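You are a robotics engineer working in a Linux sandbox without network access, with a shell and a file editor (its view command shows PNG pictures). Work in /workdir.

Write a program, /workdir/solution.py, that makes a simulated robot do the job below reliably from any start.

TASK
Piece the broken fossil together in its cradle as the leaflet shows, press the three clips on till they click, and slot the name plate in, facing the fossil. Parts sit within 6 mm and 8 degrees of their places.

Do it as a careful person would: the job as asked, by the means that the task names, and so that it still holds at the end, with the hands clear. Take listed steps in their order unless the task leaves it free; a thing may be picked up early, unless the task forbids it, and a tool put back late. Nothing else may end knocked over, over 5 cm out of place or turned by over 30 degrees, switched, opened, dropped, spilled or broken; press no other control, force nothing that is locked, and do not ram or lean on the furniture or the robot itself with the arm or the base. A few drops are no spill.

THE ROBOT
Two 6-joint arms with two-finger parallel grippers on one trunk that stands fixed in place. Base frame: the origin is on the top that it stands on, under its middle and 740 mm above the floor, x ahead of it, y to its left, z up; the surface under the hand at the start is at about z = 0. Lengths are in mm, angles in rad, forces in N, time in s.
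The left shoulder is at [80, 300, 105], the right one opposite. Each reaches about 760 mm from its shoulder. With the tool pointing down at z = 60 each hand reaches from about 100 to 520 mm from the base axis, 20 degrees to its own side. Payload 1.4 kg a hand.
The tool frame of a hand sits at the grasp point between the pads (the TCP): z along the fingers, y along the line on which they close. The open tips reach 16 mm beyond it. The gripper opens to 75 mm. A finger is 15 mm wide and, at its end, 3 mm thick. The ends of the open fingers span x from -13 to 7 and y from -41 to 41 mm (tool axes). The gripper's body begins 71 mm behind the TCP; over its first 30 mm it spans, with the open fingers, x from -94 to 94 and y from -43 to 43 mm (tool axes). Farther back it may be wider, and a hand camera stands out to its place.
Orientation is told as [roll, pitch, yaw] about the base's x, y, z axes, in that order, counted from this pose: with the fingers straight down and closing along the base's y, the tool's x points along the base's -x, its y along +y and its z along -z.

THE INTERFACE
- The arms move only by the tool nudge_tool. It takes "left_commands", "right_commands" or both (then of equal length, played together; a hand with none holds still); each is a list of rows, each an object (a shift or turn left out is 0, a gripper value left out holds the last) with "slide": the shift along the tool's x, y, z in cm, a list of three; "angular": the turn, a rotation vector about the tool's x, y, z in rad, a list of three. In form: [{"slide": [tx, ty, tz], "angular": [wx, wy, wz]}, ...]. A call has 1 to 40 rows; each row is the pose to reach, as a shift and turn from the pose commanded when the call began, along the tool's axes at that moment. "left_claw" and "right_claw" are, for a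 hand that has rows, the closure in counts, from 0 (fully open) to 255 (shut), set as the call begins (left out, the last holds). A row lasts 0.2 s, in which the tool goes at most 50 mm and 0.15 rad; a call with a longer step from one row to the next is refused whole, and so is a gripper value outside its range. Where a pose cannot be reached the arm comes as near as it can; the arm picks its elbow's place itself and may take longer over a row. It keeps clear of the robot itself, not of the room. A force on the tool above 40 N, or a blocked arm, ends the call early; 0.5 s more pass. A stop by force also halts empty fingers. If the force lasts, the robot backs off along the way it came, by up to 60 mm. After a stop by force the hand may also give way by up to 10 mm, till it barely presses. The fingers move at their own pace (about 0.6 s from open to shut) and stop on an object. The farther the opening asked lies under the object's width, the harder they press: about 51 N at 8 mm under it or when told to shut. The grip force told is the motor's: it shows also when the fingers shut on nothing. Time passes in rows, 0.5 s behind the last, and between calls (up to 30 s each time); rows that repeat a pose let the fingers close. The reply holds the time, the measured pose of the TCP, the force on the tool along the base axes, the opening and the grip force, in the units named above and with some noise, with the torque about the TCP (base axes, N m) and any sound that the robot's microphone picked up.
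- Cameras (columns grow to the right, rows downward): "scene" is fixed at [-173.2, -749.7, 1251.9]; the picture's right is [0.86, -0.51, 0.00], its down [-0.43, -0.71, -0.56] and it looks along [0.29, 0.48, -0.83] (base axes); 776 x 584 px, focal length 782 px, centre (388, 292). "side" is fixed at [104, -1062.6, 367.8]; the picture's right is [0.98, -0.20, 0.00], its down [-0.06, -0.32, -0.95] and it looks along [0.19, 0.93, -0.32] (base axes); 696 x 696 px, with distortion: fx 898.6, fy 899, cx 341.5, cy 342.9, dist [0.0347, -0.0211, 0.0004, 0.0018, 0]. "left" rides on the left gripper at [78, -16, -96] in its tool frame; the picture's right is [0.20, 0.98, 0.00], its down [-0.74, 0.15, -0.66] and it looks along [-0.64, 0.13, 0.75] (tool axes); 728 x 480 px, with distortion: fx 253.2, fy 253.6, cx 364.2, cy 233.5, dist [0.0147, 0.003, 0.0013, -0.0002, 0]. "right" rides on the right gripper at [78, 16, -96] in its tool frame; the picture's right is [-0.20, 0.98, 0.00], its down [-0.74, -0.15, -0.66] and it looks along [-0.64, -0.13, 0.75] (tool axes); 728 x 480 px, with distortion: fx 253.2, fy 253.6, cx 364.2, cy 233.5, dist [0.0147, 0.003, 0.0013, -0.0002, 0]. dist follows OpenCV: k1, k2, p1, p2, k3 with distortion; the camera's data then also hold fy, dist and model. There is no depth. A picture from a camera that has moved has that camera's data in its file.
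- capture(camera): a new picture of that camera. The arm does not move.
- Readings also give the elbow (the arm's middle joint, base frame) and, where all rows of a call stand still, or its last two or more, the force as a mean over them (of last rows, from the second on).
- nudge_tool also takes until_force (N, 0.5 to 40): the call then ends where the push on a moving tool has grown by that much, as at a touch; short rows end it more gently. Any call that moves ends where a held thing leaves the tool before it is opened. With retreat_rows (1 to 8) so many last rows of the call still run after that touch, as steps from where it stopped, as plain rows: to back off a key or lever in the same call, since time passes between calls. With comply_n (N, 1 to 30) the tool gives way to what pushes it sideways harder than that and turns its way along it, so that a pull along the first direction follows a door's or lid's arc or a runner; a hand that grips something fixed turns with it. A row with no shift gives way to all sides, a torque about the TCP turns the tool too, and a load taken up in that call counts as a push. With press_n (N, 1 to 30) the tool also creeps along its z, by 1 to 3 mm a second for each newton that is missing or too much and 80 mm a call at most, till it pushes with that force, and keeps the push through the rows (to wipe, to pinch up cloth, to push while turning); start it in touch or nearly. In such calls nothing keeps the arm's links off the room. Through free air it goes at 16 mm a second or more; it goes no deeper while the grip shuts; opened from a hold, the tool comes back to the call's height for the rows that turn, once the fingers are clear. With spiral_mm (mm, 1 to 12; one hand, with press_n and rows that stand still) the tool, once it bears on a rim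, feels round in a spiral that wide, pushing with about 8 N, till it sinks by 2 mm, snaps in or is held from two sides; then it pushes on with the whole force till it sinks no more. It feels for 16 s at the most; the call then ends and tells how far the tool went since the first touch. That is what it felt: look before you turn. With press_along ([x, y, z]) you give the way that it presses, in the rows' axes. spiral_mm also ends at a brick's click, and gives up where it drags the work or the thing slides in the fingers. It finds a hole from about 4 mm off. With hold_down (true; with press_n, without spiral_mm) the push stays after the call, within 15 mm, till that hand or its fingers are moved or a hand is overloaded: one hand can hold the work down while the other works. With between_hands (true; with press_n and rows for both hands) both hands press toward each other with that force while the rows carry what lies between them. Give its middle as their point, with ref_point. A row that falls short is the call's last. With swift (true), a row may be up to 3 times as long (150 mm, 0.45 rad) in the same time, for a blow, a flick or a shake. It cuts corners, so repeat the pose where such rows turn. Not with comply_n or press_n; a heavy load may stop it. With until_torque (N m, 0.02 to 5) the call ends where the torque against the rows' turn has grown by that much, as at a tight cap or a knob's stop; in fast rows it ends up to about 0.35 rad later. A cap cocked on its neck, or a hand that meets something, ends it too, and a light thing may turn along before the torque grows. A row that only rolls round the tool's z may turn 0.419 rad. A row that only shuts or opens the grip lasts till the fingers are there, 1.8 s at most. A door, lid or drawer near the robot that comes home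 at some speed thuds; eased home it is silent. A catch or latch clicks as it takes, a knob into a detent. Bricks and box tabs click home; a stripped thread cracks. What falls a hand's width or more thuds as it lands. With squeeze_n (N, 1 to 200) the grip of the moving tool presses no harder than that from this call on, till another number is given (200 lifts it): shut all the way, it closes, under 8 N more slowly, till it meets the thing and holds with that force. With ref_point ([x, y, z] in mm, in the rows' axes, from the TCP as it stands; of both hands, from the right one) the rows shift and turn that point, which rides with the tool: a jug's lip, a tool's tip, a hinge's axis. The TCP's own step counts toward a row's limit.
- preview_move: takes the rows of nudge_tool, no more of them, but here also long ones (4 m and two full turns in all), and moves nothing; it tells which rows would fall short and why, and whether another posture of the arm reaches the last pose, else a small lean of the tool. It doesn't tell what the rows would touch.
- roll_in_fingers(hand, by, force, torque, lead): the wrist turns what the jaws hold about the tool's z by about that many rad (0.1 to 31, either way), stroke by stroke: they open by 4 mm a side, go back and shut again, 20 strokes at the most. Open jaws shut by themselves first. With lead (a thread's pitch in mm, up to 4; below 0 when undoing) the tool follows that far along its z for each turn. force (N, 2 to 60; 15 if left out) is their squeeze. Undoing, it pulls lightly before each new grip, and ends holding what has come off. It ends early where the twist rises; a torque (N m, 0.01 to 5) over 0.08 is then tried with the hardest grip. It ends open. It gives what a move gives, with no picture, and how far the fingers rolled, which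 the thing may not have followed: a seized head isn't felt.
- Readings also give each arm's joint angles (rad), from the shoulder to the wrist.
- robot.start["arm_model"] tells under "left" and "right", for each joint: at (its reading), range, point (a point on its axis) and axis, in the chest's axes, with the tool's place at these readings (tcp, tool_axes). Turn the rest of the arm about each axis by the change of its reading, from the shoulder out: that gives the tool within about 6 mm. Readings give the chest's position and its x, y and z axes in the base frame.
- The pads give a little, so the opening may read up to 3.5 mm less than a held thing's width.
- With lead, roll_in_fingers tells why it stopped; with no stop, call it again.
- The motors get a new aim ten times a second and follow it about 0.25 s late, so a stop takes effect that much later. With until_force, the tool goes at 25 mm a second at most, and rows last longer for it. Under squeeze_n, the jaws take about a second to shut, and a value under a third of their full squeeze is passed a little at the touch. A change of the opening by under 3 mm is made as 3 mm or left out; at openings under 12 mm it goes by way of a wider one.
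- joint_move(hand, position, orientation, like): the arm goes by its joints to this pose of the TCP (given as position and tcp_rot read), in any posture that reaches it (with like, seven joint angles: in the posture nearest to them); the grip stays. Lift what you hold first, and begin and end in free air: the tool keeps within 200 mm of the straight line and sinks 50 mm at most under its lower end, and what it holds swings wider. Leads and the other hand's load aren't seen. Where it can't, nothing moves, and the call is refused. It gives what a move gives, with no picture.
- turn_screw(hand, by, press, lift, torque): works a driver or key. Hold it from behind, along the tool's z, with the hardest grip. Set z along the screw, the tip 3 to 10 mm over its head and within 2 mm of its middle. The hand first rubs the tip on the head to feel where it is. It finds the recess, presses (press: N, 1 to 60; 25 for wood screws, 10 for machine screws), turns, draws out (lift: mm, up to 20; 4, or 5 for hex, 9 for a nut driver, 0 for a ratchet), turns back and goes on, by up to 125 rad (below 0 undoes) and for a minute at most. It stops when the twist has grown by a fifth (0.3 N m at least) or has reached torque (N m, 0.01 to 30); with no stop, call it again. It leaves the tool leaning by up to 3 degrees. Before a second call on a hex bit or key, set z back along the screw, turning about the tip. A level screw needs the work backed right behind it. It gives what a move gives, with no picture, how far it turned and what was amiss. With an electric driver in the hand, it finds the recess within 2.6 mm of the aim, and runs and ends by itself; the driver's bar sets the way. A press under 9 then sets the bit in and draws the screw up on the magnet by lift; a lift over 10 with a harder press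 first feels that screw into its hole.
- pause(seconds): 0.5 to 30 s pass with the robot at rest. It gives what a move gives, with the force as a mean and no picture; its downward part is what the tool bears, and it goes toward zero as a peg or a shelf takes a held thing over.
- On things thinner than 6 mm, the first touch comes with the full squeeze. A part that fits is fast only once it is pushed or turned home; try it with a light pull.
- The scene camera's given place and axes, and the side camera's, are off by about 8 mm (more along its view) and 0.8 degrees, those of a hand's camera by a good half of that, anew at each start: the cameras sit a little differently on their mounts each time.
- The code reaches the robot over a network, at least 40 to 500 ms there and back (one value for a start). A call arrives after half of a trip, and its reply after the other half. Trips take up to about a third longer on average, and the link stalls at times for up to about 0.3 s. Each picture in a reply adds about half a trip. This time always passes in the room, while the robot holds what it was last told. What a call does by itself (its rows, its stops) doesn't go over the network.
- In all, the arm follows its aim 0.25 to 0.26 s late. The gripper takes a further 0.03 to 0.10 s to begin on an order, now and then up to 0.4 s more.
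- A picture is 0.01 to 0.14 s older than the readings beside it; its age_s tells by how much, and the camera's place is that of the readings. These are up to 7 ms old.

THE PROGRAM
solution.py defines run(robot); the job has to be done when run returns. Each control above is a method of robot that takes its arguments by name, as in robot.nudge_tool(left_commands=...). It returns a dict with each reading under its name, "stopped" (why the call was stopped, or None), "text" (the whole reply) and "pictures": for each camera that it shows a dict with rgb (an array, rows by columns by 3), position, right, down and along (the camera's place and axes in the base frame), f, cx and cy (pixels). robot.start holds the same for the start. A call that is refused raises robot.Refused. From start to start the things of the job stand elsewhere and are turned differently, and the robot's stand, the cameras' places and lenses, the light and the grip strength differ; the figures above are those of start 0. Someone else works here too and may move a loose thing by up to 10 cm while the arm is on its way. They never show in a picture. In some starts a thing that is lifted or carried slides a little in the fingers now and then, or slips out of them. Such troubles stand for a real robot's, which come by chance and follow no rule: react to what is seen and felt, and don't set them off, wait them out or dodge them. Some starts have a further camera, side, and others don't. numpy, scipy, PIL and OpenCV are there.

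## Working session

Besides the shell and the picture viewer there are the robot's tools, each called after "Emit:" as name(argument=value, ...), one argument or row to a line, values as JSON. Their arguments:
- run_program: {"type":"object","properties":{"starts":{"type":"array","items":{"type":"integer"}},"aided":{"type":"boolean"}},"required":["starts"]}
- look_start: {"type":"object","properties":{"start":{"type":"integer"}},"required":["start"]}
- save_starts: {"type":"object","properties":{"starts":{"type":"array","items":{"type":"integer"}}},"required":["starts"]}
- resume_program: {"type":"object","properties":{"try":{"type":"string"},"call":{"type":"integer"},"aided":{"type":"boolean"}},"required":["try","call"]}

Start 0 reads:
time_s: 0.0
left_position: [399.3, 296.0, 107.2]
left_tcp_rot: [-0.005, 0.012, 0.0]
left_contact_force: [-0.9, 0.0, -0.1]
left_moment: [-0.01, 0.01, 0.0]
left_width: 75.1
left_finger_force: 0.1
left_joint angles: [0.007, 0.447, 0.0, 1.349, 1.358, 1.566, 0.007]
left_elbow: [193.8, 298.9, 343.1]
right_position: [396.1, -296.9, 125.6]
right_tcp_rot: [0.003, 0.035, 0.0]
right_contact_force: [0.8, -0.4, 0.3]
right_moment: [0.0, 0.01, 0.01]
right_width: 75.1
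right_finger_force: 0.0
right_joint angles: [0.007, 0.459, 0.0, 1.262, 1.454, 1.567, 0.007]
right_elbow: [197.1, -299.0, 342.0]
chest position: [-0.1, 0.0, 105.1]
chest axes: [[1.0, 0.0, 0.0], [0.0, 1.0, 0.0], [0.0, 0.0, 1.0]]
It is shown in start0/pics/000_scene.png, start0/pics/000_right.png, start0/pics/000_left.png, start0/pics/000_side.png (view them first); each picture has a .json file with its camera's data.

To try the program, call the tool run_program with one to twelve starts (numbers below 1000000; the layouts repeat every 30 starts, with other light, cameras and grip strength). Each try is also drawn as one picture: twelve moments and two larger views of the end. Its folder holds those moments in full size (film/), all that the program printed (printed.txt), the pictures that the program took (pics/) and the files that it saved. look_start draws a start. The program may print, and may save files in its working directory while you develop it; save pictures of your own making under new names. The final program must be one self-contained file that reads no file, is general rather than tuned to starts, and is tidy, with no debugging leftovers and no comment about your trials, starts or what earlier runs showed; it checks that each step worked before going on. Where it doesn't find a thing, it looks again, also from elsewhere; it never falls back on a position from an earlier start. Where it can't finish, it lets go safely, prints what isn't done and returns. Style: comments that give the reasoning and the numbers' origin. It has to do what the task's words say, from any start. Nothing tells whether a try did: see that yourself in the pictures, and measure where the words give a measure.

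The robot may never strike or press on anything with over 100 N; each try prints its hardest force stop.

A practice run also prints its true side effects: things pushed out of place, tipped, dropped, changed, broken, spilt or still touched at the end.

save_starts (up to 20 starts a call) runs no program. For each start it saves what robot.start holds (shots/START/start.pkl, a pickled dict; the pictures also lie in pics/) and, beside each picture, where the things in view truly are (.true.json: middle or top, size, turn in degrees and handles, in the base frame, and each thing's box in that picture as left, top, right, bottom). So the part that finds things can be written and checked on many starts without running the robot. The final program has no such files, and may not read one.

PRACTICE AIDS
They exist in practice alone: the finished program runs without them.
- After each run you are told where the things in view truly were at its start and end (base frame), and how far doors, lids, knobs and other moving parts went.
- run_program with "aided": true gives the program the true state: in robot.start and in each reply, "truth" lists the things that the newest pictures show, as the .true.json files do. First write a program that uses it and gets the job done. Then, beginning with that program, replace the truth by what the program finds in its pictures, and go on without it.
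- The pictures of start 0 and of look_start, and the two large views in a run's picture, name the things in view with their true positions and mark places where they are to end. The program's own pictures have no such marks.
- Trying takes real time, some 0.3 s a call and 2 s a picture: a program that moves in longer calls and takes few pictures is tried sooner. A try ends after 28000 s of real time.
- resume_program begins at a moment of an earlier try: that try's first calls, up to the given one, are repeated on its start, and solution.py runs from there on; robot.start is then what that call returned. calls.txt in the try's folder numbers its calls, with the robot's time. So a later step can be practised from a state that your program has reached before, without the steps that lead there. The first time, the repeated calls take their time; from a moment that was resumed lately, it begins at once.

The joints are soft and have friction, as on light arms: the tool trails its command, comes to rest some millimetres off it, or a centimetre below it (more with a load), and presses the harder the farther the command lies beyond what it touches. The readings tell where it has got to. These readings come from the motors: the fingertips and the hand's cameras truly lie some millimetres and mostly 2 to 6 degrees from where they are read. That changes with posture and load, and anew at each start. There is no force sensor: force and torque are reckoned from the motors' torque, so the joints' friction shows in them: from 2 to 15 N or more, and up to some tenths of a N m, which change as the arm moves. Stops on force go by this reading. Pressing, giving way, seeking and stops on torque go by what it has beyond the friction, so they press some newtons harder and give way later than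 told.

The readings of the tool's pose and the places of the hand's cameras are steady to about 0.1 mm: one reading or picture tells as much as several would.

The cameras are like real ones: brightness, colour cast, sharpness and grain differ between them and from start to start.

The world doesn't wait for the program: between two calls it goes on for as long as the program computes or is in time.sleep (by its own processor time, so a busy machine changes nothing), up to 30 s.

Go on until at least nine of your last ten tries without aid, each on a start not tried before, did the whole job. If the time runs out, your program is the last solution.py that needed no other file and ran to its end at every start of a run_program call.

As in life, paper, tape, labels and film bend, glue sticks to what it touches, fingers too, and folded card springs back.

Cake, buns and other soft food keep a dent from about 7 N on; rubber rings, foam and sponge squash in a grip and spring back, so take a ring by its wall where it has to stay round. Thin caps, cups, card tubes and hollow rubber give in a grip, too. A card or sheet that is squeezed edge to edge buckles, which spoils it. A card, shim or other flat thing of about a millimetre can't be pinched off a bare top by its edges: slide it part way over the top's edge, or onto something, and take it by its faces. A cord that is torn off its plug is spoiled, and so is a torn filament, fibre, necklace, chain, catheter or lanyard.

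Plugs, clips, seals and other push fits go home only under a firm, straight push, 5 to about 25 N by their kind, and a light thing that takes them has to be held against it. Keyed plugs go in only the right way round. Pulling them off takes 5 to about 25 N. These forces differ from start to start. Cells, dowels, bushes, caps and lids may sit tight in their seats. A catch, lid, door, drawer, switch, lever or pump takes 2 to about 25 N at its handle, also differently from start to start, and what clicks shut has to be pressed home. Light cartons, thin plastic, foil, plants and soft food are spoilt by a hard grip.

```bash
cd /workdir && ls -laR . | head -50 && cat start0/pics/*.json && nproc && python3 -c "import cv2, numpy, scipy; print(cv2.__version__, numpy.__version__, scipy.__version__)"; python3 --version; pip list 2>/dev/null
```

```text
.:
total 16
drwxr-xr-x  4 agent agent 4096 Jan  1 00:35 .
drwxr-xr-x 22 root  root  4096 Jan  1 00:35 ..
drwxr-xr-x  2 agent agent 4096 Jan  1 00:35 pics
drwxr-xr-x  3 agent agent 4096 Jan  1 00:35 start0

./pics:
total 8
drwxr-xr-x 2 agent agent 4096 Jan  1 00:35 .
drwxr-xr-x 4 agent agent 4096 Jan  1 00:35 ..

./start0:
total 12
drwxr-xr-x 3 agent agent 4096 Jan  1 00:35 .
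drwxr-xr-x 4 agent agent 4096 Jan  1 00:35 ..
drwxr-xr-x 2 agent agent 4096 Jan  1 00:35 pics

./start0/pics:
total 2016
drwxr-xr-x 2 agent agent   4096 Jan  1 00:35 .
drwxr-xr-x 3 agent agent   4096 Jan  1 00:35 ..
-rw-r--r-- 1 agent agent    273 Jan  1  1970 000_left.json
-rw-r--r-- 1 agent agent 426402 Jan  1  1970 000_left.png
-rw-r--r-- 1 agent agent    275 Jan  1  1970 000_right.json
-rw-r--r-- 1 agent agent 417927 Jan  1  1970 000_right.png
-rw-r--r-- 1 agent agent    197 Jan  1  1970 000_scene.json
-rw-r--r-- 1 agent agent 632427 Jan  1  1970 000_scene.png
-rw-r--r-- 1 agent agent    274 Jan  1  1970 000_side.json
-rw-r--r-- 1 agent agent 550527 Jan  1  1970 000_side.png
{"position": [321.9, 280.6, 205.3], "right": [-0.2026, 0.9793, -0.0038], "down": [0.7458, 0.1568, 0.6475], "along": [0.6346, 0.1284, -0.7621], "f": 253.2, "cx": 364.2, "cy": 233.5, "fy": 253.6, "dist": [0.0147, 0.003, 0.0013, -0.0002, 0], "model": "radial", "age_s": 0.019}{"position": [320.4, -281.0, 224.3], "right": [0.2034, 0.9791, -0.0038], "down": [0.7604, -0.1554, 0.6306], "along": [0.6169, -0.1312, -0.7761], "f": 253.2, "cx": 364.2, "cy": 233.5, "fy": 253.6, "dist": [0.0147, 0.003, 0.0013, -0.0002, 0], "model": "radial", "age_s": 0.022}{"position": [-173.2, -749.7, 1251.9], "right": [0.8573, -0.5149, 0.0], "down": [-0.4271, -0.711, -0.5586], "along": [0.2876, 0.4789, -0.8294], "f": 781.6, "cx": 388.0, "cy": 292.0, "age_s": 0.043}{"position": [104.0, -1062.6, 367.8], "right": [0.9799, -0.1997, 0.0], "down": [-0.0643, -0.3154, -0.9468], "along": [0.1891, 0.9277, -0.3219], "f": 898.6, "cx": 341.5, "cy": 342.9, "fy": 899.0, "dist": [0.0347, -0.0211, 0.0004, 0.0018, 0], "model": "radial", "age_s": 0.07}2
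4.12.0 2.3.5 1.16.1
Python 3.13.15
```

View /workdir/start0/pics/000_scene.png

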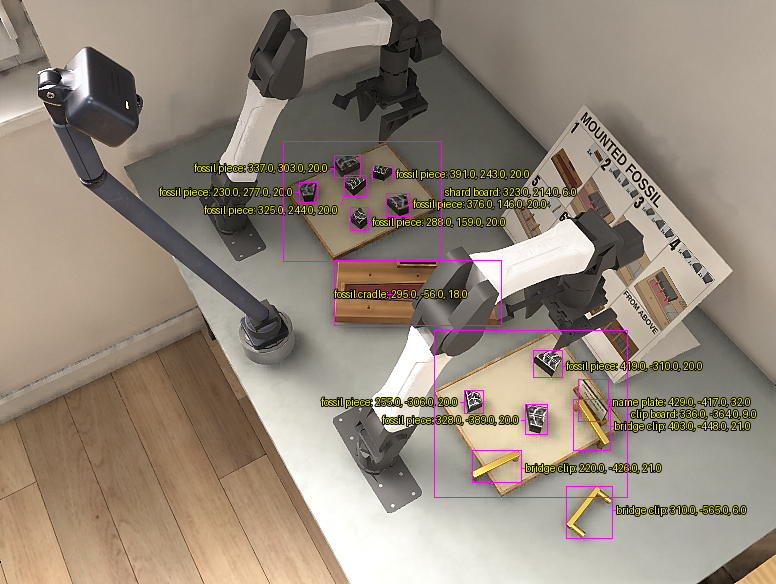

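View /workdir/start0/pics/000_right.png

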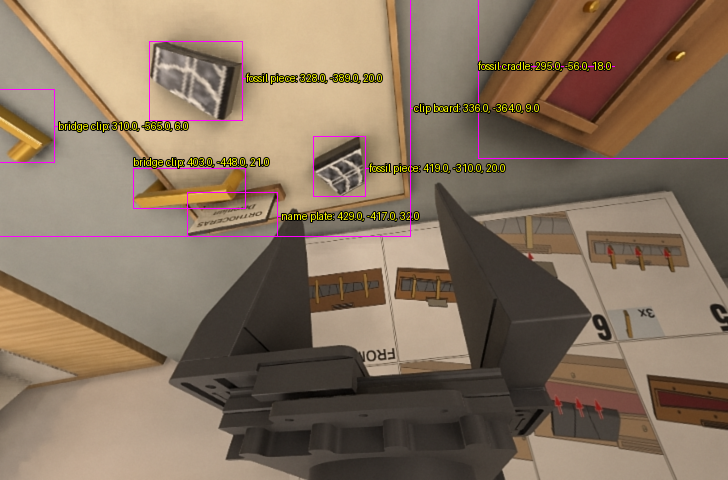

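View /workdir/start0/pics/000_left.png

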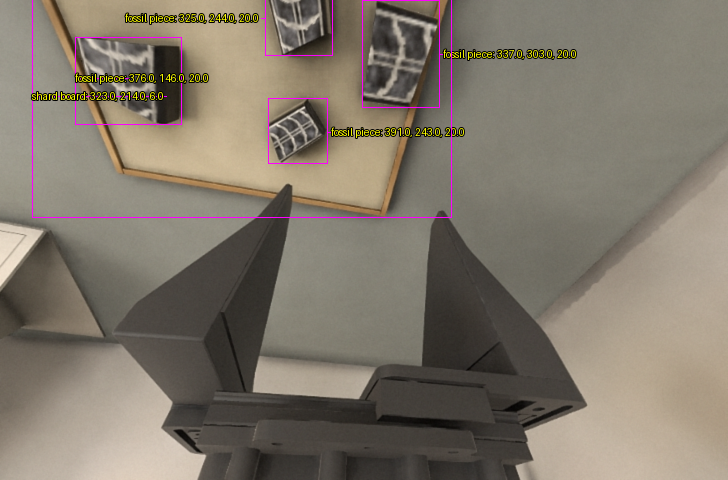

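View /workdir/start0/pics/000_side.png

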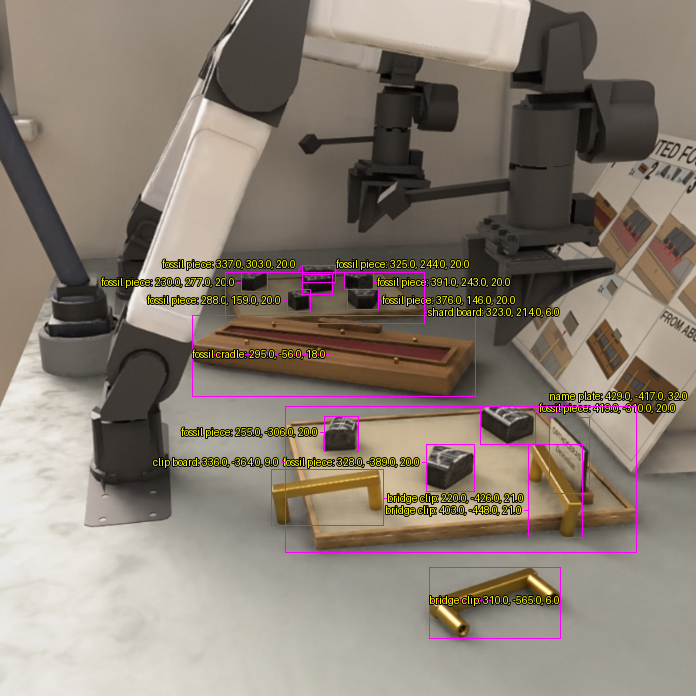

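Emit:
save_starts(
  starts=[0,1,2,3,4,5,6,7,8,9,10,11,12,13,14,15,16,17,18,19],
)

```text
shots/0: start.pkl, pics/000_scene.true.json, pics/000_right.true.json, pics/000_left.true.json, pics/000_side.true.json
shots/1: start.pkl, pics/000_scene.true.json, pics/000_right.true.json, pics/000_left.true.json, pics/000_side.true.json
shots/2: start.pkl, pics/000_scene.true.json, pics/000_right.true.json, pics/000_left.true.json, pics/000_side.true.json
shots/3: start.pkl, pics/000_scene.true.json, pics/000_right.true.json, pics/000_left.true.json, pics/000_side.true.json
shots/4: start.pkl, pics/000_scene.true.json, pics/000_right.true.json, pics/000_left.true.json, pics/000_side.true.json
shots/5: start.pkl, pics/000_scene.true.json, pics/000_right.true.json, pics/000_left.true.json, pics/000_side.true.json
shots/6: start.pkl, pics/000_scene.true.json, pics/000_right.true.json, pics/000_left.true.json, pics/000_side.true.json
shots/7: start.pkl, pics/000_scene.true.json, pics/000_right.true.json, pics/000_left.true.json, pics/000_side.true.json
shots/8: start.pkl, pics/000_scene.true.json, pics/000_right.true.json, pics/000_left.true.json, pics/000_side.true.json
shots/9: start.pkl, pics/000_scene.true.json, pics/000_right.true.json, pics/000_left.true.json, pics/000_side.true.json
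shots/10: start.pkl, pics/000_scene.true.json, pics/000_right.true.json, pics/000_left.true.json, pics/000_side.true.json
shots/11: start.pkl, pics/000_scene.true.json, pics/000_right.true.json, pics/000_left.true.json, pics/000_side.true.json
shots/12: start.pkl, pics/000_scene.true.json, pics/000_right.true.json, pics/000_left.true.json, pics/000_side.true.json
shots/13: start.pkl, pics/000_scene.true.json, pics/000_right.true.json, pics/000_left.true.json, pics/000_side.true.json
shots/14: start.pkl, pics/000_scene.true.json, pics/000_right.true.json, pics/000_left.true.json, pics/000_side.true.json
shots/15: start.pkl, pics/000_scene.true.json, pics/000_right.true.json, pics/000_left.true.json, pics/000_side.true.json
shots/16: start.pkl, pics/000_scene.true.json, pics/000_right.true.json, pics/000_left.true.json, pics/000_side.true.json
shots/17: start.pkl, pics/000_scene.true.json, pics/000_right.true.json, pics/000_left.true.json, pics/000_side.true.json
shots/18: start.pkl, pics/000_scene.true.json, pics/000_right.true.json, pics/000_left.true.json, pics/000_side.true.json
shots/19: start.pkl, pics/000_scene.true.json, pics/000_right.true.json, pics/000_left.true.json, pics/000_side.true.json
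```

Emit:
look_start(
  start=1,
)

```text
time_s: 0.0
left_position: [398.4, 296.5, 110.5]
left_tcp_rot: [-0.005, 0.014, 0.0]
left_contact_force: [0.1, 0.3, -0.5]
left_moment: [-0.02, 0.0, 0.02]
left_width: 74.9
left_finger_force: 0.0
left_joint angles: [0.007, 0.445, 0.0, 1.339, 1.372, 1.566, 0.007]
left_elbow: [194.1, 299.2, 343.1]
right_position: [399.2, -296.5, 117.2]
right_tcp_rot: [0.005, 0.028, -0.002]
right_contact_force: [-0.4, -0.5, -0.6]
right_moment: [0.0, 0.02, 0.0]
right_width: 74.9
right_finger_force: 0.2
right_joint angles: [0.007, 0.463, 0.0, 1.288, 1.417, 1.566, 0.007]
right_elbow: [198.1, -299.0, 340.9]
chest position: [-0.0, 0.1, 104.7]
chest axes: [[1.0, 0.0, 0.0], [0.0, 1.0, 0.0], [0.0, 0.0, 1.0]]
pictures: runs/002_start1/pics/000_scene.png, runs/002_start1/pics/000_right.png, runs/002_start1/pics/000_left.png, runs/002_start1/pics/000_side.png
```

```bash
cd /workdir && ls shots/0 shots/0/pics && cat shots/0/pics/000_scene.true.json && python3 -c "
import pickle
d=pickle.load(open('shots/0/start.pkl','rb'))
for k,v in d.items():
    if k=='pictures':
        for c,p in v.items(): print(c,{a:(b if a!='rgb' else b.shape) for a,b in p.items()})
    else: print(k,':',v)
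"
```

```text
shots/0:
pics
start.pkl

shots/0/pics:
000_left.json
000_left.png
000_left.true.json
000_right.json
000_right.png
000_right.true.json
000_scene.json
000_scene.png
000_scene.true.json
000_side.json
000_side.png
000_side.true.json
{"time_s": 0.0, "things": [{"name": "fossil cradle", "centre": [295.0, -56.0, 18.0], "size": [316.0, 132.0, 35.0], "yaw": -32.0, "tilt": 0, "foot_top_z": [0.0, 35.0], "box": [334, 260, 501, 325]}, {"name": "fossil piece", "centre": [391.0, 243.0, 20.0], "size": [38.0, 26.0, 22.0], "yaw": -50.0, "tilt": 0, "foot_top_z": [9.0, 31.0], "box": [372, 165, 392, 181]}, {"name": "fossil piece", "centre": [255.0, -306.0, 20.0], "size": [37.0, 28.0, 22.0], "yaw": -112.0, "tilt": 0, "foot_top_z": [9.0, 31.0], "box": [464, 390, 483, 413]}, {"name": "fossil piece", "centre": [325.0, 244.0, 20.0], "size": [40.0, 31.0, 22.0], "yaw": -165.0, "tilt": 0, "foot_top_z": [9.0, 31.0], "box": [344, 175, 366, 196]}, {"name": "fossil piece", "centre": [288.0, 159.0, 20.0], "size": [36.0, 34.0, 22.0], "yaw": 20.0, "tilt": 0, "foot_top_z": [9.0, 31.0], "box": [350, 207, 368, 230]}, {"name": "fossil piece", "centre": [419.0, -310.0, 20.0], "size": [44.0, 37.0, 22.0], "yaw": -74.0, "tilt": 0, "foot_top_z": [9.0, 31.0], "box": [533, 350, 562, 377]}, {"name": "fossil piece", "centre": [230.0, 277.0, 20.0], "size": [37.0, 40.0, 22.0], "yaw": -23.0, "tilt": 0, "foot_top_z": [9.0, 31.0], "box": [299, 182, 317, 202]}, {"name": "fossil piece", "centre": [376.0, 146.0, 20.0], "size": [45.0, 43.0, 22.0], "yaw": 170.0, "tilt": 0, "foot_top_z": [9.0, 31.0], "box": [386, 193, 409, 216]}, {"name": "fossil piece", "centre": [328.0, -389.0, 20.0], "size": [37.0, 45.0, 22.0], "yaw": -45.0, "tilt": 0, "foot_top_z": [9.0, 31.0], "box": [525, 404, 547, 434]}, {"name": "fossil piece",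 "centre": [337.0, 303.0, 20.0], "size": [34.0, 48.0, 22.0], "yaw": -88.0, "tilt": 0, "foot_top_z": [9.0, 31.0], "box": [334, 155, 360, 177]}, {"name": "name plate", "centre": [429.0, -417.0, 32.0], "size": [70.0, 4.0, 46.0], "yaw": -92.0, "tilt": 0, "foot_top_z": [9.0, 55.0], "box": [578, 379, 608, 421]}, {"name": "bridge clip", "centre": [220.0, -426.0, 21.0], "size": [11.0, 87.0, 32.0], "yaw": -96.0, "tilt": 7, "foot_top_z": [0.0, 42.0], "box": [472, 450, 521, 482]}, {"name": "bridge clip", "centre": [403.0, -448.0, 21.0], "size": [11.0, 87.0, 32.0], "yaw": 177.0, "tilt": 7, "foot_top_z": [0.0, 42.0], "box": [573, 399, 610, 450]}, {"name": "bridge clip", "centre": [310.0, -565.0, 6.0], "size": [11.0, 87.0, 32.0], "yaw": 107.0, "tilt": 90, "foot_top_z": [0.0, 11.0], "box": [566, 486, 612, 538]}, {"name": "clip board", "centre": [336.0, -364.0, 9.0], "size": [220.0, 260.0, 18.0], "yaw": -92.0, "tilt": 0, "foot_top_z": [0.0, 18.0], "box": [434, 330, 627, 497]}, {"name": "shard board", "centre": [323.0, 214.0, 6.0], "size": [220.0, 260.0, 12.0], "yaw": -89.0, "tilt": 0, "foot_top_z": [0.0, 12.0], "box": [283, 141, 441, 261]}]}stopped : None
text : time_s: 0.0
left_position: [399.3, 296.0, 107.2]
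left_tcp_rot: [-0.005, 0.012, 0.0]
left_contact_force: [-0.9, 0.0, -0.1]
left_moment: [-0.01, 0.01, 0.0]
left_width: 75.1
left_finger_force: 0.1
left_joint angles: [0.007, 0.447, 0.0, 1.349, 1.358, 1.566, 0.007]
left_elbow: [193.8, 298.9, 343.1]
right_position: [396.1, -296.9, 125.6]
right_tcp_rot: [0.003, 0.035, 0.0]
right_contact_force: [0.8, -0.4, 0.3]
right_moment: [0.0, 0.01, 0.01]
right_width: 75.1
right_finger_force: 0.0
right_joint angles: [0.007, 0.459, 0.0, 1.262, 1.454, 1.567, 0.007]
right_elbow: [197.1, -299.0, 342.0]
chest position: [-0.1, 0.0, 105.1]
chest axes: [[1.0, 0.0, 0.0], [0.0, 1.0, 0.0], [0.0, 0.0, 1.0]]
time_s : 0.0
left_position : [399.3, 296.0, 107.2]
left_tcp_rot : [-0.005, 0.012, 0.0]
left_contact_force : [-0.9, 0.0, -0.1]
left_moment : [-0.01, 0.01, 0.0]
left_width : 75.1
left_finger_force : 0.1
left_joint angles : [0.007, 0.447, 0.0, 1.349, 1.358, 1.566, 0.007]
left_elbow : [193.8, 298.9, 343.1]
right_position : [396.1, -296.9, 125.6]
right_tcp_rot : [0.003, 0.035, 0.0]
right_contact_force : [0.8, -0.4, 0.3]
right_moment : [0.0, 0.01, 0.01]
right_width : 75.1
right_finger_force : 0.0
right_joint angles : [0.007, 0.459, 0.0, 1.262, 1.454, 1.567, 0.007]
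right_elbow : [197.1, -299.0, 342.0]
chest position : [-0.1, 0.0, 105.1]
chest axes : [[1.0, 0.0, 0.0], [0.0, 1.0, 0.0], [0.0, 0.0, 1.0]]
scene {'position': array([-173.2, -749.7, 1251.9]), 'right': array([ 0.8573, -0.5149,  0.    ]), 'down': array([-0.4271, -0.711 , -0.5586]), 'along': array([ 0.2876,  0.4789, -0.8294]), 'f': 781.6, 'cx': 388.0, 'cy': 292.0, 'age_s': 0.043, 'rgb': (584, 776, 3)}
right {'position': array([ 320.4, -281. ,  224.3]), 'right': array([ 0.2034,  0.9791, -0.0038]), 'down': array([ 0.7604, -0.1554,  0.6306]), 'along': array([ 0.6169, -0.1312, -0.7761]), 'f': 253.2, 'cx': 364.2, 'cy': 233.5, 'fy': 253.6, 'dist': array([ 0.0147,  0.003 ,  0.0013, -0.0002,  0.    ]), 'model': 'radial', 'age_s': 0.022, 'rgb': (480, 728, 3)}
left {'position': array([321.9, 280.6, 205.3]), 'right': array([-0.2026,  0.9793, -0.0038]), 'down': array([0.7458, 0.1568, 0.6475]), 'along': array([ 0.6346,  0.1284, -0.7621]), 'f': 253.2, 'cx': 364.2, 'cy': 233.5, 'fy': 253.6, 'dist': array([ 0.0147,  0.003 ,  0.0013, -0.0002,  0.    ]), 'model': 'radial', 'age_s': 0.019, 'rgb': (480, 728, 3)}
side {'position': array([  104. , -1062.6,   367.8]), 'right': array([ 0.9799, -0.1997,  0.    ]), 'down': array([-0.0643, -0.3154, -0.9468]), 'along': array([ 0.1891,  0.9277, -0.3219]), 'f': 898.6, 'cx': 341.5, 'cy': 342.9, 'fy': 899.0, 'dist': array([ 0.0347, -0.0211,  0.0004,  0.0018,  0.    ]), 'model': 'radial', 'age_s': 0.07, 'rgb': (696, 696, 3)}
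arm_model : {'left': {'at': [0.00768, 0.44646, 0.0, 1.34914, 1.35752, 1.56521, 0.0075], 'range': [[-2.58309, 3.01942], [-1.53589, 2.05949], [0.0, 0.0], [0.03491, 3.05433], [-1.53589, 1.53589], [0.03491, 3.10669], [-2.05949, 2.05949]], 'point': [[60.0, 300.0, -40.9], [80.0, 299.8, 0.0], [80.0, 299.8, 0.0], [194.0, 299.0, 238.2], [446.2, 297.0, 242.0], [484.8, 296.8, 167.5], [444.9, 296.9, 132.7]], 'axis': [[0.0, 0.0, -1.0], [0.0076, 1.0, 0.0], [0.0, 0.0, 0.0], [0.0076, 1.0, 0.0], [0.0076, 1.0, 0.0], [0.9999, -0.0076, -0.0117], [0.0117, 0.0055, 0.9999]], 'slides': [False, False, False, False, False, False, False], 'tcp': [399.4, 296.2, 2.2], 'tool_axes': [[-0.9999, 0.0, 0.0117], [0.0, 1.0, -0.0055], [-0.0117, -0.0055, -0.9999]]}, 'right': {'at': [0.00646, 0.45955, 0.0, 1.26205, 1.45456, 1.56661, 0.00681], 'range': [[-2.58309, 3.01942], [-1.53589, 2.05949], [0.0, 0.0], [0.03491, 3.05433], [-1.53589, 1.53589], [0.03491, 3.10669], [-2.05949, 2.05949]], 'point': [[60.0, -300.0, -40.9], [80.0, -299.8, 0.0], [80.0, -299.8, 0.0], [197.1, -299.1, 236.6], [448.3, -297.5, 259.2], [485.3, -297.3, 183.9], [444.6, -297.4, 149.9]], 'axis': [[0.0, 0.0, 1.0], [-0.0064, 1.0, 0.0], [0.0, 0.0, 0.0], [-0.0064, 1.0, 0.0], [-0.0064, 1.0, 0.0], [-0.9994, -0.0064, 0.0344], [-0.0344, 0.004, -0.9994]], 'slides': [False, False, False, False, False, False, False], 'tcp': [396.1, -296.9, 20.5], 'tool_axes': [[-0.9994, 0.0004, 0.0344], [0.0005, 1.0, 0.0039], [-0.0344, 0.004, -0.9994]]}}
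```

View /workdir/runs/002_start1/pics/000_scene.png

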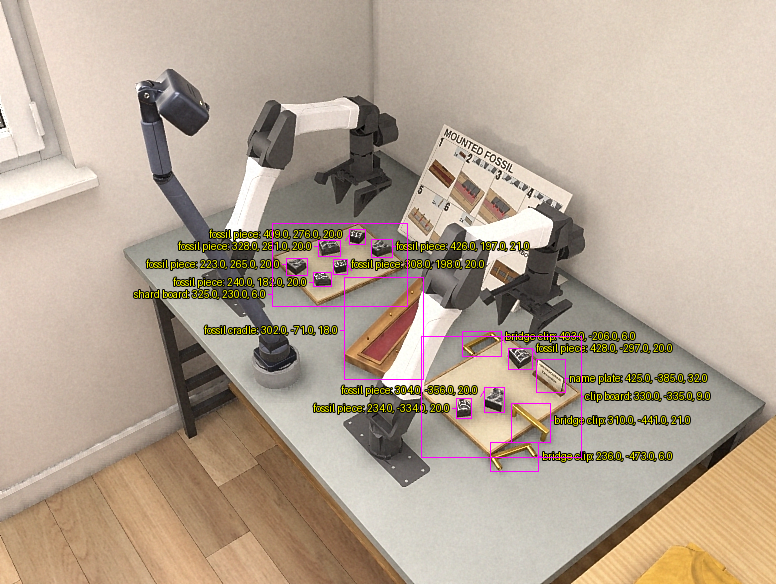

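Emit:
save_starts(
  starts=[20,21,22,23,24,25,26,27,28,29],
)

```text
shots/20: start.pkl, pics/000_scene.true.json, pics/000_right.true.json, pics/000_left.true.json, pics/000_side.true.json
shots/21: start.pkl, pics/000_scene.true.json, pics/000_right.true.json, pics/000_left.true.json, pics/000_side.true.json
shots/22: start.pkl, pics/000_scene.true.json, pics/000_right.true.json, pics/000_left.true.json, pics/000_side.true.json
shots/23: start.pkl, pics/000_scene.true.json, pics/000_right.true.json, pics/000_left.true.json, pics/000_side.true.json
shots/24: start.pkl, pics/000_scene.true.json, pics/000_right.true.json, pics/000_left.true.json, pics/000_side.true.json
shots/25: start.pkl, pics/000_scene.true.json, pics/000_right.true.json, pics/000_left.true.json, pics/000_side.true.json
shots/26: start.pkl, pics/000_scene.true.json, pics/000_right.true.json, pics/000_left.true.json, pics/000_side.true.json
shots/27: start.pkl, pics/000_scene.true.json, pics/000_right.true.json, pics/000_left.true.json, pics/000_side.true.json
shots/28: start.pkl, pics/000_scene.true.json, pics/000_right.true.json, pics/000_left.true.json, pics/000_side.true.json
shots/29: start.pkl, pics/000_scene.true.json, pics/000_right.true.json, pics/000_left.true.json, pics/000_side.true.json
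```

```bash
cd /workdir && cat > tab.py <<'E'
import json,glob,pickle,os
for s in range(30):
    th={}
    for f in sorted(glob.glob(f'shots/{s}/pics/*.true.json')):
        for t in json.load(open(f))['things']:
            th[(t['name'],tuple(t['centre']))]=t
    d=pickle.load(open(f'shots/{s}/start.pkl','rb'))
    sc=d['pictures']['scene']
    print('==',s,list(d['pictures']),sc['position'],sc['f'],sc['rgb'].shape,d['pictures']['left']['rgb'].shape,d['pictures']['left']['f'],d['pictures']['right']['f'])
    n=0
    for t in th.values():
        if t['name']=='fossil piece': n+=1;continue
        print('  ',t['name'],t['centre'],t['yaw'],t['tilt'],t['foot_top_z'],end=';')
    print(' pieces',n)
E
python3 tab.py | sed 's/\.0//g; s/bridge //g; s/fossil //g'
```

```text
== 0 ['scene', 'right', 'left', 'side'] [-173.2 -749.7 1251.9] 781.6 (584, 776, 3) (480, 728, 3) 253.2 253.2
   cradle [295, -56, 18] -32 0 [0, 35];   name plate [429, -417, 32] -92 0 [9, 55];   clip [220, -426, 21] -96 7 [0, 42];   clip [403, -448, 21] 177 7 [0, 42];   clip [310, -565, 6] 107 90 [0, 11];   clip board [336, -364, 9] -92 0 [0, 18];   shard board [323, 214, 6] -89 0 [0, 12]; pieces 9
== 1 ['scene', 'right', 'left', 'side'] [ -558.9 -1095.3  1216.3] 802.3 (584, 776, 3) (480, 728, 3) 253.2 253.2
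   cradle [302, -71, 18] -161 0 [0, 35];   name plate [425, -385, 32] -90 0 [9, 55];   clip [403, -206, 6] 88 90 [0, 11];   clip [310, -441, 21] 5 7 [0, 42];   clip [236, -473, 6] 74 90 [0, 11];   clip board [330, -335, 9] -90 0 [0, 18];   shard board [325, 230, 6] -93 0 [0, 12]; pieces 9
== 2 ['scene', 'right', 'left', 'side'] [ -191.5 -1139.6  1453.6] 802.3 (584, 776, 3) (480, 728, 3) 253.2 253.2
   cradle [285, -208, 18] -173 0 [0, 35];   name plate [425, -485, 32] -90 0 [9, 55];   clip [238, -544, 21] 27 7 [0, 42];   clip [293, -481, 25] 180 0 [9, 41];   clip [207, -432, 21] 99 7 [0, 42];   shard board [330, 155, 6] -83 0 [0, 12];   clip board [330, -435, 9] -90 0 [0, 18]; pieces 9
== 3 ['scene', 'right', 'left', 'side'] [-180.5  393.9  794.8] 802.3 (584, 776, 3) (480, 728, 3) 253.2 253.2
   cradle [296, -171, 18] -155 0 [0, 35];   name plate [417, -524, 32] -91 0 [9, 55];   clip [217, -526, 15] 8 90 [9, 20];   clip [227, -608, 6] -97 90 [0, 11];   clip [356, -549, 15] -99 90 [9, 20];   clip board [323, -471, 9] -91 0 [0, 18];   shard board [310, 115, 6] -97 0 [0, 12]; pieces 9
== 4 ['scene', 'right', 'left', 'side'] [-261.6 -757.8  987. ] 802.3 (584, 776, 3) (480, 728, 3) 253.2 253.2
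   cradle [278, 103, 18] -154 0 [0, 35];   name plate [425, -285, 32] -90 0 [9, 55];   clip [276, -348, 21] 131 7 [0, 42];   clip [153, -174, 6] -175 90 [0, 11];   clip [462, -265, 21] -162 7 [0, 42];   clip board [330, -235, 9] -90 0 [0, 18];   shard board [337, 368, 6] -89 0 [0, 12]; pieces 9
== 5 ['scene', 'right', 'left', 'side'] [ -67.8 -497.   910.7] 551.8 (584, 776, 3) (480, 728, 3) 253.2 253.2
   cradle [338, -35, 18] -90 0 [0, 35];   name plate [400, -422, 32] -96 0 [9, 55];   clip [193, -438, 21] 142 7 [0, 42];   clip [199, -217, 6] 133 90 [0, 11];   clip [337, -426, 15] 107 90 [9, 20];   shard board [304, 274, 6] -91 0 [0, 12];   clip board [311, -362, 9] -96 0 [0, 18]; pieces 9
== 6 ['scene', 'right', 'left', 'side'] [-150.8 -585.1  845.5] 607.6 (584, 776, 3) (480, 728, 3) 253.2 253.2
   cradle [315, -97, 18] 177 0 [0, 35];   name plate [430, -376, 32] -89 0 [9, 55];   clip [341, -404, 15] -73 90 [9, 20];   clip [269, -447, 21] 12 7 [0, 42];   clip [202, -243, 21] -149 7 [0, 42];   shard board [310, 279, 6] -96 0 [0, 12];   clip board [334, -327, 9] -89 0 [0, 18]; pieces 9
== 7 ['scene', 'right', 'left', 'side'] [ -485.4 -1321.8  1143.6] 802.3 (584, 776, 3) (480, 728, 3) 253.2 253.2
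   cradle [385, -128, 18] -96 0 [0, 35];   name plate [432, -476, 32] -87 0 [9, 55];   clip [230, -515, 21] -55 7 [0, 42];   clip [354, -434, 15] 86 90 [9, 20];   clip [391, -520, 21] -159 7 [0, 42];   shard board [321, 188, 6] -98 0 [0, 12];   clip board [335, -432, 9] -87 0 [0, 18]; pieces 9
== 8 ['scene', 'right', 'left', 'side'] [-206.4 -571.   940.6] 736.6 (584, 776, 3) (480, 728, 3) 253.2 253.2
   cradle [238, -143, 18] 167 0 [0, 35];   name plate [387, -473, 32] -85 0 [9, 55];   clip [210, -447, 15] -94 90 [9, 20];   clip [285, -553, 21] -13 7 [0, 42];   clip [311, -444, 15] -119 90 [9, 20];   clip board [288, -430, 9] -85 0 [0, 18];   shard board [280, 165, 6] -90 0 [0, 12]; pieces 9
== 9 ['scene', 'right', 'left', 'side'] [-511.8 -985.9 1408.4] 802.3 (584, 776, 3) (480, 728, 3) 253.2 253.2
   cradle [338, -135, 18] -90 0 [0, 35];   name plate [425, -485, 32] -90 0 [9, 55];   clip [94, -539, 6] -92 90 [0, 11];   clip [305, -555, 21] 22 7 [0, 42];   clip [305, -486, 15] -77 90 [9, 20];   clip board [330, -435, 9] -90 0 [0, 18];   shard board [341, 178, 6] -88 0 [0, 12]; pieces 9
== 10 ['scene', 'right', 'left', 'side'] [-152.8  202.5  926.3] 686.2 (584, 776, 3) (480, 728, 3) 253.2 253.2
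   cradle [286, -215, 18] -4 0 [0, 35];   name plate [423, -477, 32] -87 0 [9, 55];   clip [232, -527, 21] 7 7 [0, 42];   clip [291, -479, 25] -177 0 [9, 41];   clip [351, -519, 15] 93 90 [9, 20];   clip board [326, -432, 9] -87 0 [0, 18];   shard board [336, 158, 6] -86 0 [0, 12]; pieces 9
== 11 ['scene', 'right', 'left', 'side'] [ 265.7 -810.4  604.2] 626.5 (584, 776, 3) (480, 728, 3) 253.2 253.2
   cradle [288, -50, 18] 30 0 [0, 35];   name plate [431, -377, 32] -89 0 [9, 55];   clip [215, -402, 21] 54 7 [0, 42];   clip [188, -245, 12] 155 114 [0, 23];   clip [363, -356, 15] 98 90 [9, 20];   clip board [335, -328, 9] -89 0 [0, 18];   shard board [316, 270, 6] -85 0 [0, 12]; pieces 9
== 12 ['scene', 'right', 'left', 'side'] [-125.1 -534.5  899.4] 638.2 (584, 776, 3) (480, 728, 3) 253.2 253.2
   cradle [269, 43, 18] 11 0 [0, 35];   name plate [417, -391, 32] -88 0 [9, 55];   clip [189, -383, 21] -88 7 [0, 42];   clip [316, -456, 21] -15 7 [0, 42];   clip [490, -383, 6] 10 90 [0, 11];   shard board [321, 279, 6] -92 0 [0, 12];   clip board [321, -344, 9] -88 0 [0, 18]; pieces 9
== 13 ['scene', 'right', 'left', 'side'] [-353.8  437.3  665.5] 802.3 (584, 776, 3) (480, 728, 3) 253.2 253.2
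   cradle [271, -159, 18] -1 0 [0, 35];   name plate [437, -530, 32] -92 0 [9, 55];   clip [259, -499, 15] 174 90 [9, 20];   clip [468, -602, 6] -72 90 [0, 11];   clip [308, -594, 16] 90 0 [0, 32];   clip board [344, -477, 9] -92 0 [0, 18];   shard board [329, 91, 6] -97 0 [0, 12]; pieces 9
== 14 ['scene', 'right', 'left', 'side'] [  548.5 -1541.   1117.6] 802.3 (584, 776, 3) (480, 728, 3) 253.2 253.2
   cradle [323, -181, 18] -117 0 [0, 35];   name plate [428, -555, 32] -95 0 [9, 55];   clip [219, -548, 21] -149 7 [0, 42];   clip [278, -554, 16] 7 94 [9, 22];   clip [361, -578, 15] -93 90 [9, 20];   clip board [338, -497, 9] -95 0 [0, 18];   shard board [326, 119, 6] -90 0 [0, 12]; pieces 9
== 15 ['scene', 'right', 'left', 'side'] [-686.8 -948.6 1289. ] 802.3 (584, 776, 3) (480, 728, 3) 253.2 253.2
   cradle [274, -162, 18] -10 0 [0, 35];   name plate [430, -442, 32] -90 0 [9, 55];   clip [200, -417, 21] -116 7 [0, 42];   clip [297, -452, 15] 161 90 [9, 20];   clip [345, -488, 21] 157 7 [0, 42];   shard board [306, 200, 6] -83 0 [0, 12];   clip board [335, -392, 9] -90 0 [0, 18]; pieces 9
== 16 ['scene', 'right', 'left', 'side'] [-152.2 -705.7 1202.9] 802.3 (584, 776, 3) (480, 728, 3) 253.2 253.2
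   cradle [301, 19, 18] 13 0 [0, 35];   name plate [415, -408, 32] -95 0 [9, 55];   clip [192, -400, 21] -158 7 [0, 42];   clip [284, -393, 25] 175 0 [9, 41];   clip [365, -400, 15] 20 90 [9, 20];   shard board [328, 260, 6] -91 0 [0, 12];   clip board [325, -350, 9] -95 0 [0, 18]; pieces 9
== 17 ['scene', 'right', 'left', 'side'] [-121.8 -566.2  875.5] 662.6 (584, 776, 3) (480, 728, 3) 253.2 253.2
   cradle [258, -39, 18] -43 0 [0, 35];   name plate [414, -386, 32] -94 0 [9, 55];   clip [189, -338, 21] 119 7 [0, 42];   clip [283, -372, 25] 176 0 [9, 41];   clip [342, -438, 21] -110 7 [0, 42];   shard board [324, 275, 6] -95 0 [0, 12];   clip board [323, -329, 9] -94 0 [0, 18]; pieces 9
== 18 ['scene', 'right', 'left', 'side'] [ 603.3 -895.6  717.5] 559.9 (584, 776, 3) (480, 728, 3) 253.2 253.2
   cradle [313, -67, 18] -174 0 [0, 35];   name plate [400, -486, 32] -87 0 [9, 55];   clip [198, -441, 15] 179 90 [9, 20];   clip [216, -385, 15] -7 92 [9, 21];   clip [339, -554, 21] -39 7 [0, 42];   clip board [303, -441, 9] -87 0 [0, 18];   shard board [311, 173, 6] -93 0 [0, 12]; pieces 9
== 19 ['scene', 'right', 'left', 'side'] [  212.8 -1019.5  1058.9] 781.3 (584, 776, 3) (480, 728, 3) 253.2 253.2
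   cradle [285, -98, 18] -13 0 [0, 35];   name plate [425, -485, 32] -90 0 [9, 55];   clip [208, -496, 21] -137 7 [0, 42];   clip [363, -504, 15] -103 90 [9, 20];   clip [195, -300, 6] 93 90 [0, 11];   clip board [330, -435, 9] -90 0 [0, 18];   shard board [337, 163, 6] -88 0 [0, 12]; pieces 9
== 20 ['scene', 'right', 'left', 'side'] [ -401.8 -1153.5  1288.3] 802.3 (584, 776, 3) (480, 728, 3) 253.2 253.2
   cradle [294, -103, 18] -154 0 [0, 35];   name plate [425, -485, 32] -90 0 [9, 55];   clip [204, -511, 21] 85 7 [0, 42];   clip [288, -462, 15] 173 90 [9, 20];   clip [357, -473, 15] 88 90 [9, 20];   clip board [330, -435, 9] -90 0 [0, 18];   shard board [328, 159, 6] -90 0 [0, 12]; pieces 9
== 21 ['scene', 'right', 'left', 'side'] [ 514.5 -785.4  787. ] 532.4 (584, 776, 3) (480, 728, 3) 253.2 253.2
   cradle [291, -224, 18] -177 0 [0, 35];   name plate [438, -482, 32] -90 0 [9, 55];   clip [264, -464, 15] 124 90 [9, 20];   clip [339, -537, 21] -24 7 [0, 42];   clip [405, -481, 15] 155 90 [9, 20];   shard board [331, 167, 6] -97 0 [0, 12];   clip board [343, -432, 9] -90 0 [0, 18]; pieces 9
== 22 ['scene', 'right', 'left', 'side'] [-319.2 -605.5  642.1] 644.6 (584, 776, 3) (480, 728, 3) 253.2 253.2
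   cradle [315, 30, 18] 179 0 [0, 35];   name plate [423, -360, 32] -82 0 [9, 55];   clip [347, -369, 15] 172 90 [9, 20];   clip [300, -379, 15] -5 90 [9, 20];   clip [458, -362, 21] 172 7 [0, 42];   shard board [346, 230, 6] -90 0 [0, 12];   clip board [322, -324, 9] -82 0 [0, 18]; pieces 9
== 23 ['scene', 'right', 'left', 'side'] [  555.3 -1202.6   877.8] 802.3 (584, 776, 3) (480, 728, 3) 253.2 253.2
   cradle [279, -108, 18] 29 0 [0, 35];   name plate [425, -485, 32] -90 0 [9, 55];   clip [182, -420, 6] 0 90 [0, 11];   clip [293, -481, 25] 180 0 [9, 41];   clip [169, -588, 6] 49 90 [0, 11];   clip board [330, -435, 9] -90 0 [0, 18];   shard board [303, 160, 6] -87 0 [0, 12]; pieces 9
== 24 ['scene', 'right', 'left', 'side'] [-180.8  286.8  863.8] 802.3 (584, 776, 3) (480, 728, 3) 253.2 253.2
   cradle [305, -125, 18] -53 0 [0, 35];   name plate [425, -485, 32] -90 0 [9, 55];   clip [345, -587, 6] -68 90 [0, 11];   clip [228, -349, 21] 107 7 [0, 42];   clip [343, -416, 15] 2 90 [9, 20];   clip board [330, -435, 9] -90 0 [0, 18];   shard board [321, 177, 6] -85 0 [0, 12]; pieces 9
== 25 ['scene', 'right', 'left', 'side'] [ -356.8 -1202.9  1306.2] 802.3 (584, 776, 3) (480, 728, 3) 253.2 253.2
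   cradle [314, -63, 18] -173 0 [0, 35];   name plate [430, -505, 32] -91 0 [9, 55];   clip [202, -458, 21] -84 7 [0, 42];   clip [306, -534, 15] 90 90 [9, 20];   clip [313, -341, 21] 2 7 [0, 42];   clip board [336, -453, 9] -91 0 [0, 18];   shard board [317, 167, 6] -84 0 [0, 12]; pieces 9
== 26 ['scene', 'right', 'left', 'side'] [ -334.6 -1289.8  1095.2] 802.3 (584, 776, 3) (480, 728, 3) 253.2 253.2
   cradle [287, -22, 18] 91 0 [0, 35];   name plate [423, -381, 32] -92 0 [9, 55];   clip [232, -417, 21] 10 7 [0, 42];   clip [291, -373, 25] 178 0 [9, 41];   clip [348, -409, 15] -86 90 [9, 20];   shard board [330, 265, 6] -90 0 [0, 12];   clip board [329, -328, 9] -92 0 [0, 18]; pieces 9
== 27 ['scene', 'right', 'left', 'side'] [ -357.7 -1113.4  1437.1] 802.3 (584, 776, 3) (480, 728, 3) 253.2 253.2
   cradle [338, -185, 18] -90 0 [0, 35];   name plate [425, -535, 32] -90 0 [9, 55];   clip [453, -365, 16] -91 0 [0, 32];   clip [360, -490, 15] 101 90 [9, 20];   clip [195, -591, 6] -149 90 [0, 11];   clip board [330, -485, 9] -90 0 [0, 18];   shard board [330, 115, 6] -90 0 [0, 12]; pieces 9
== 28 ['scene', 'right', 'left', 'side'] [ -359.1 -1020.2  1287.5] 802.3 (584, 776, 3) (480, 728, 3) 253.2 253.2
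   cradle [277, 20, 18] 170 0 [0, 35];   name plate [425, -285, 32] -90 0 [9, 55];   clip [202, -256, 21] -85 7 [0, 42];   clip [196, -146, 6] 156 90 [0, 11];   clip [373, -296, 15] -139 90 [9, 20];   clip board [330, -235, 9] -90 0 [0, 18];   shard board [309, 375, 6] -83 0 [0, 12]; pieces 9
== 29 ['scene', 'right', 'left', 'side'] [ 429.  -629.7  888.5] 545.8 (584, 776, 3) (480, 728, 3) 253.2 253.2
   cradle [338, -35, 18] -90 0 [0, 35];   name plate [418, -382, 32] -91 0 [9, 55];   clip [224, -252, 21] 82 7 [0, 42];   clip [356, -427, 21] -20 7 [0, 42];   clip [115, -461, 6] -92 90 [0, 11];   shard board [347, 260, 6] -90 0 [0, 12];   clip board [325, -330, 9] -91 0 [0, 18]; pieces 9
```

```bash
cd /workdir && mkdir -p v && cat > mont.py <<'E'
import cv2,numpy as np,sys
def mont(files,out,cols=3,scale=1.0,labels=True):
    ims=[]
    for f in files:
        im=cv2.imread(f) if isinstance(f,str) else f
        if scale!=1: im=cv2.resize(im,None,fx=scale,fy=scale,interpolation=cv2.INTER_AREA if scale<1 else cv2.INTER_CUBIC)
        if labels and isinstance(f,str): cv2.putText(im,f[-28:],(3,12),0,0.4,(0,255,255),1)
        ims.append(im)
    h=max(i.shape[0] for i in ims);w=max(i.shape[1] for i in ims)
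    rows=(len(ims)+cols-1)//cols
    M=np.zeros((rows*h,cols*w,3),np.uint8)
    for k,i in enumerate(ims):
        M[k//cols*h:k//cols*h+i.shape[0],k%cols*w:k%cols*w+i.shape[1]]=i
    cv2.imwrite(out,M)
if __name__=='__main__':
    mont(sys.argv[4:],sys.argv[1],int(sys.argv[2]),float(sys.argv[3]))
E
python3 mont.py v/a.png 3 0.8 shots/{3,5,11,13,18,22}/pics/000_scene.png
```

```text
(no output)
```

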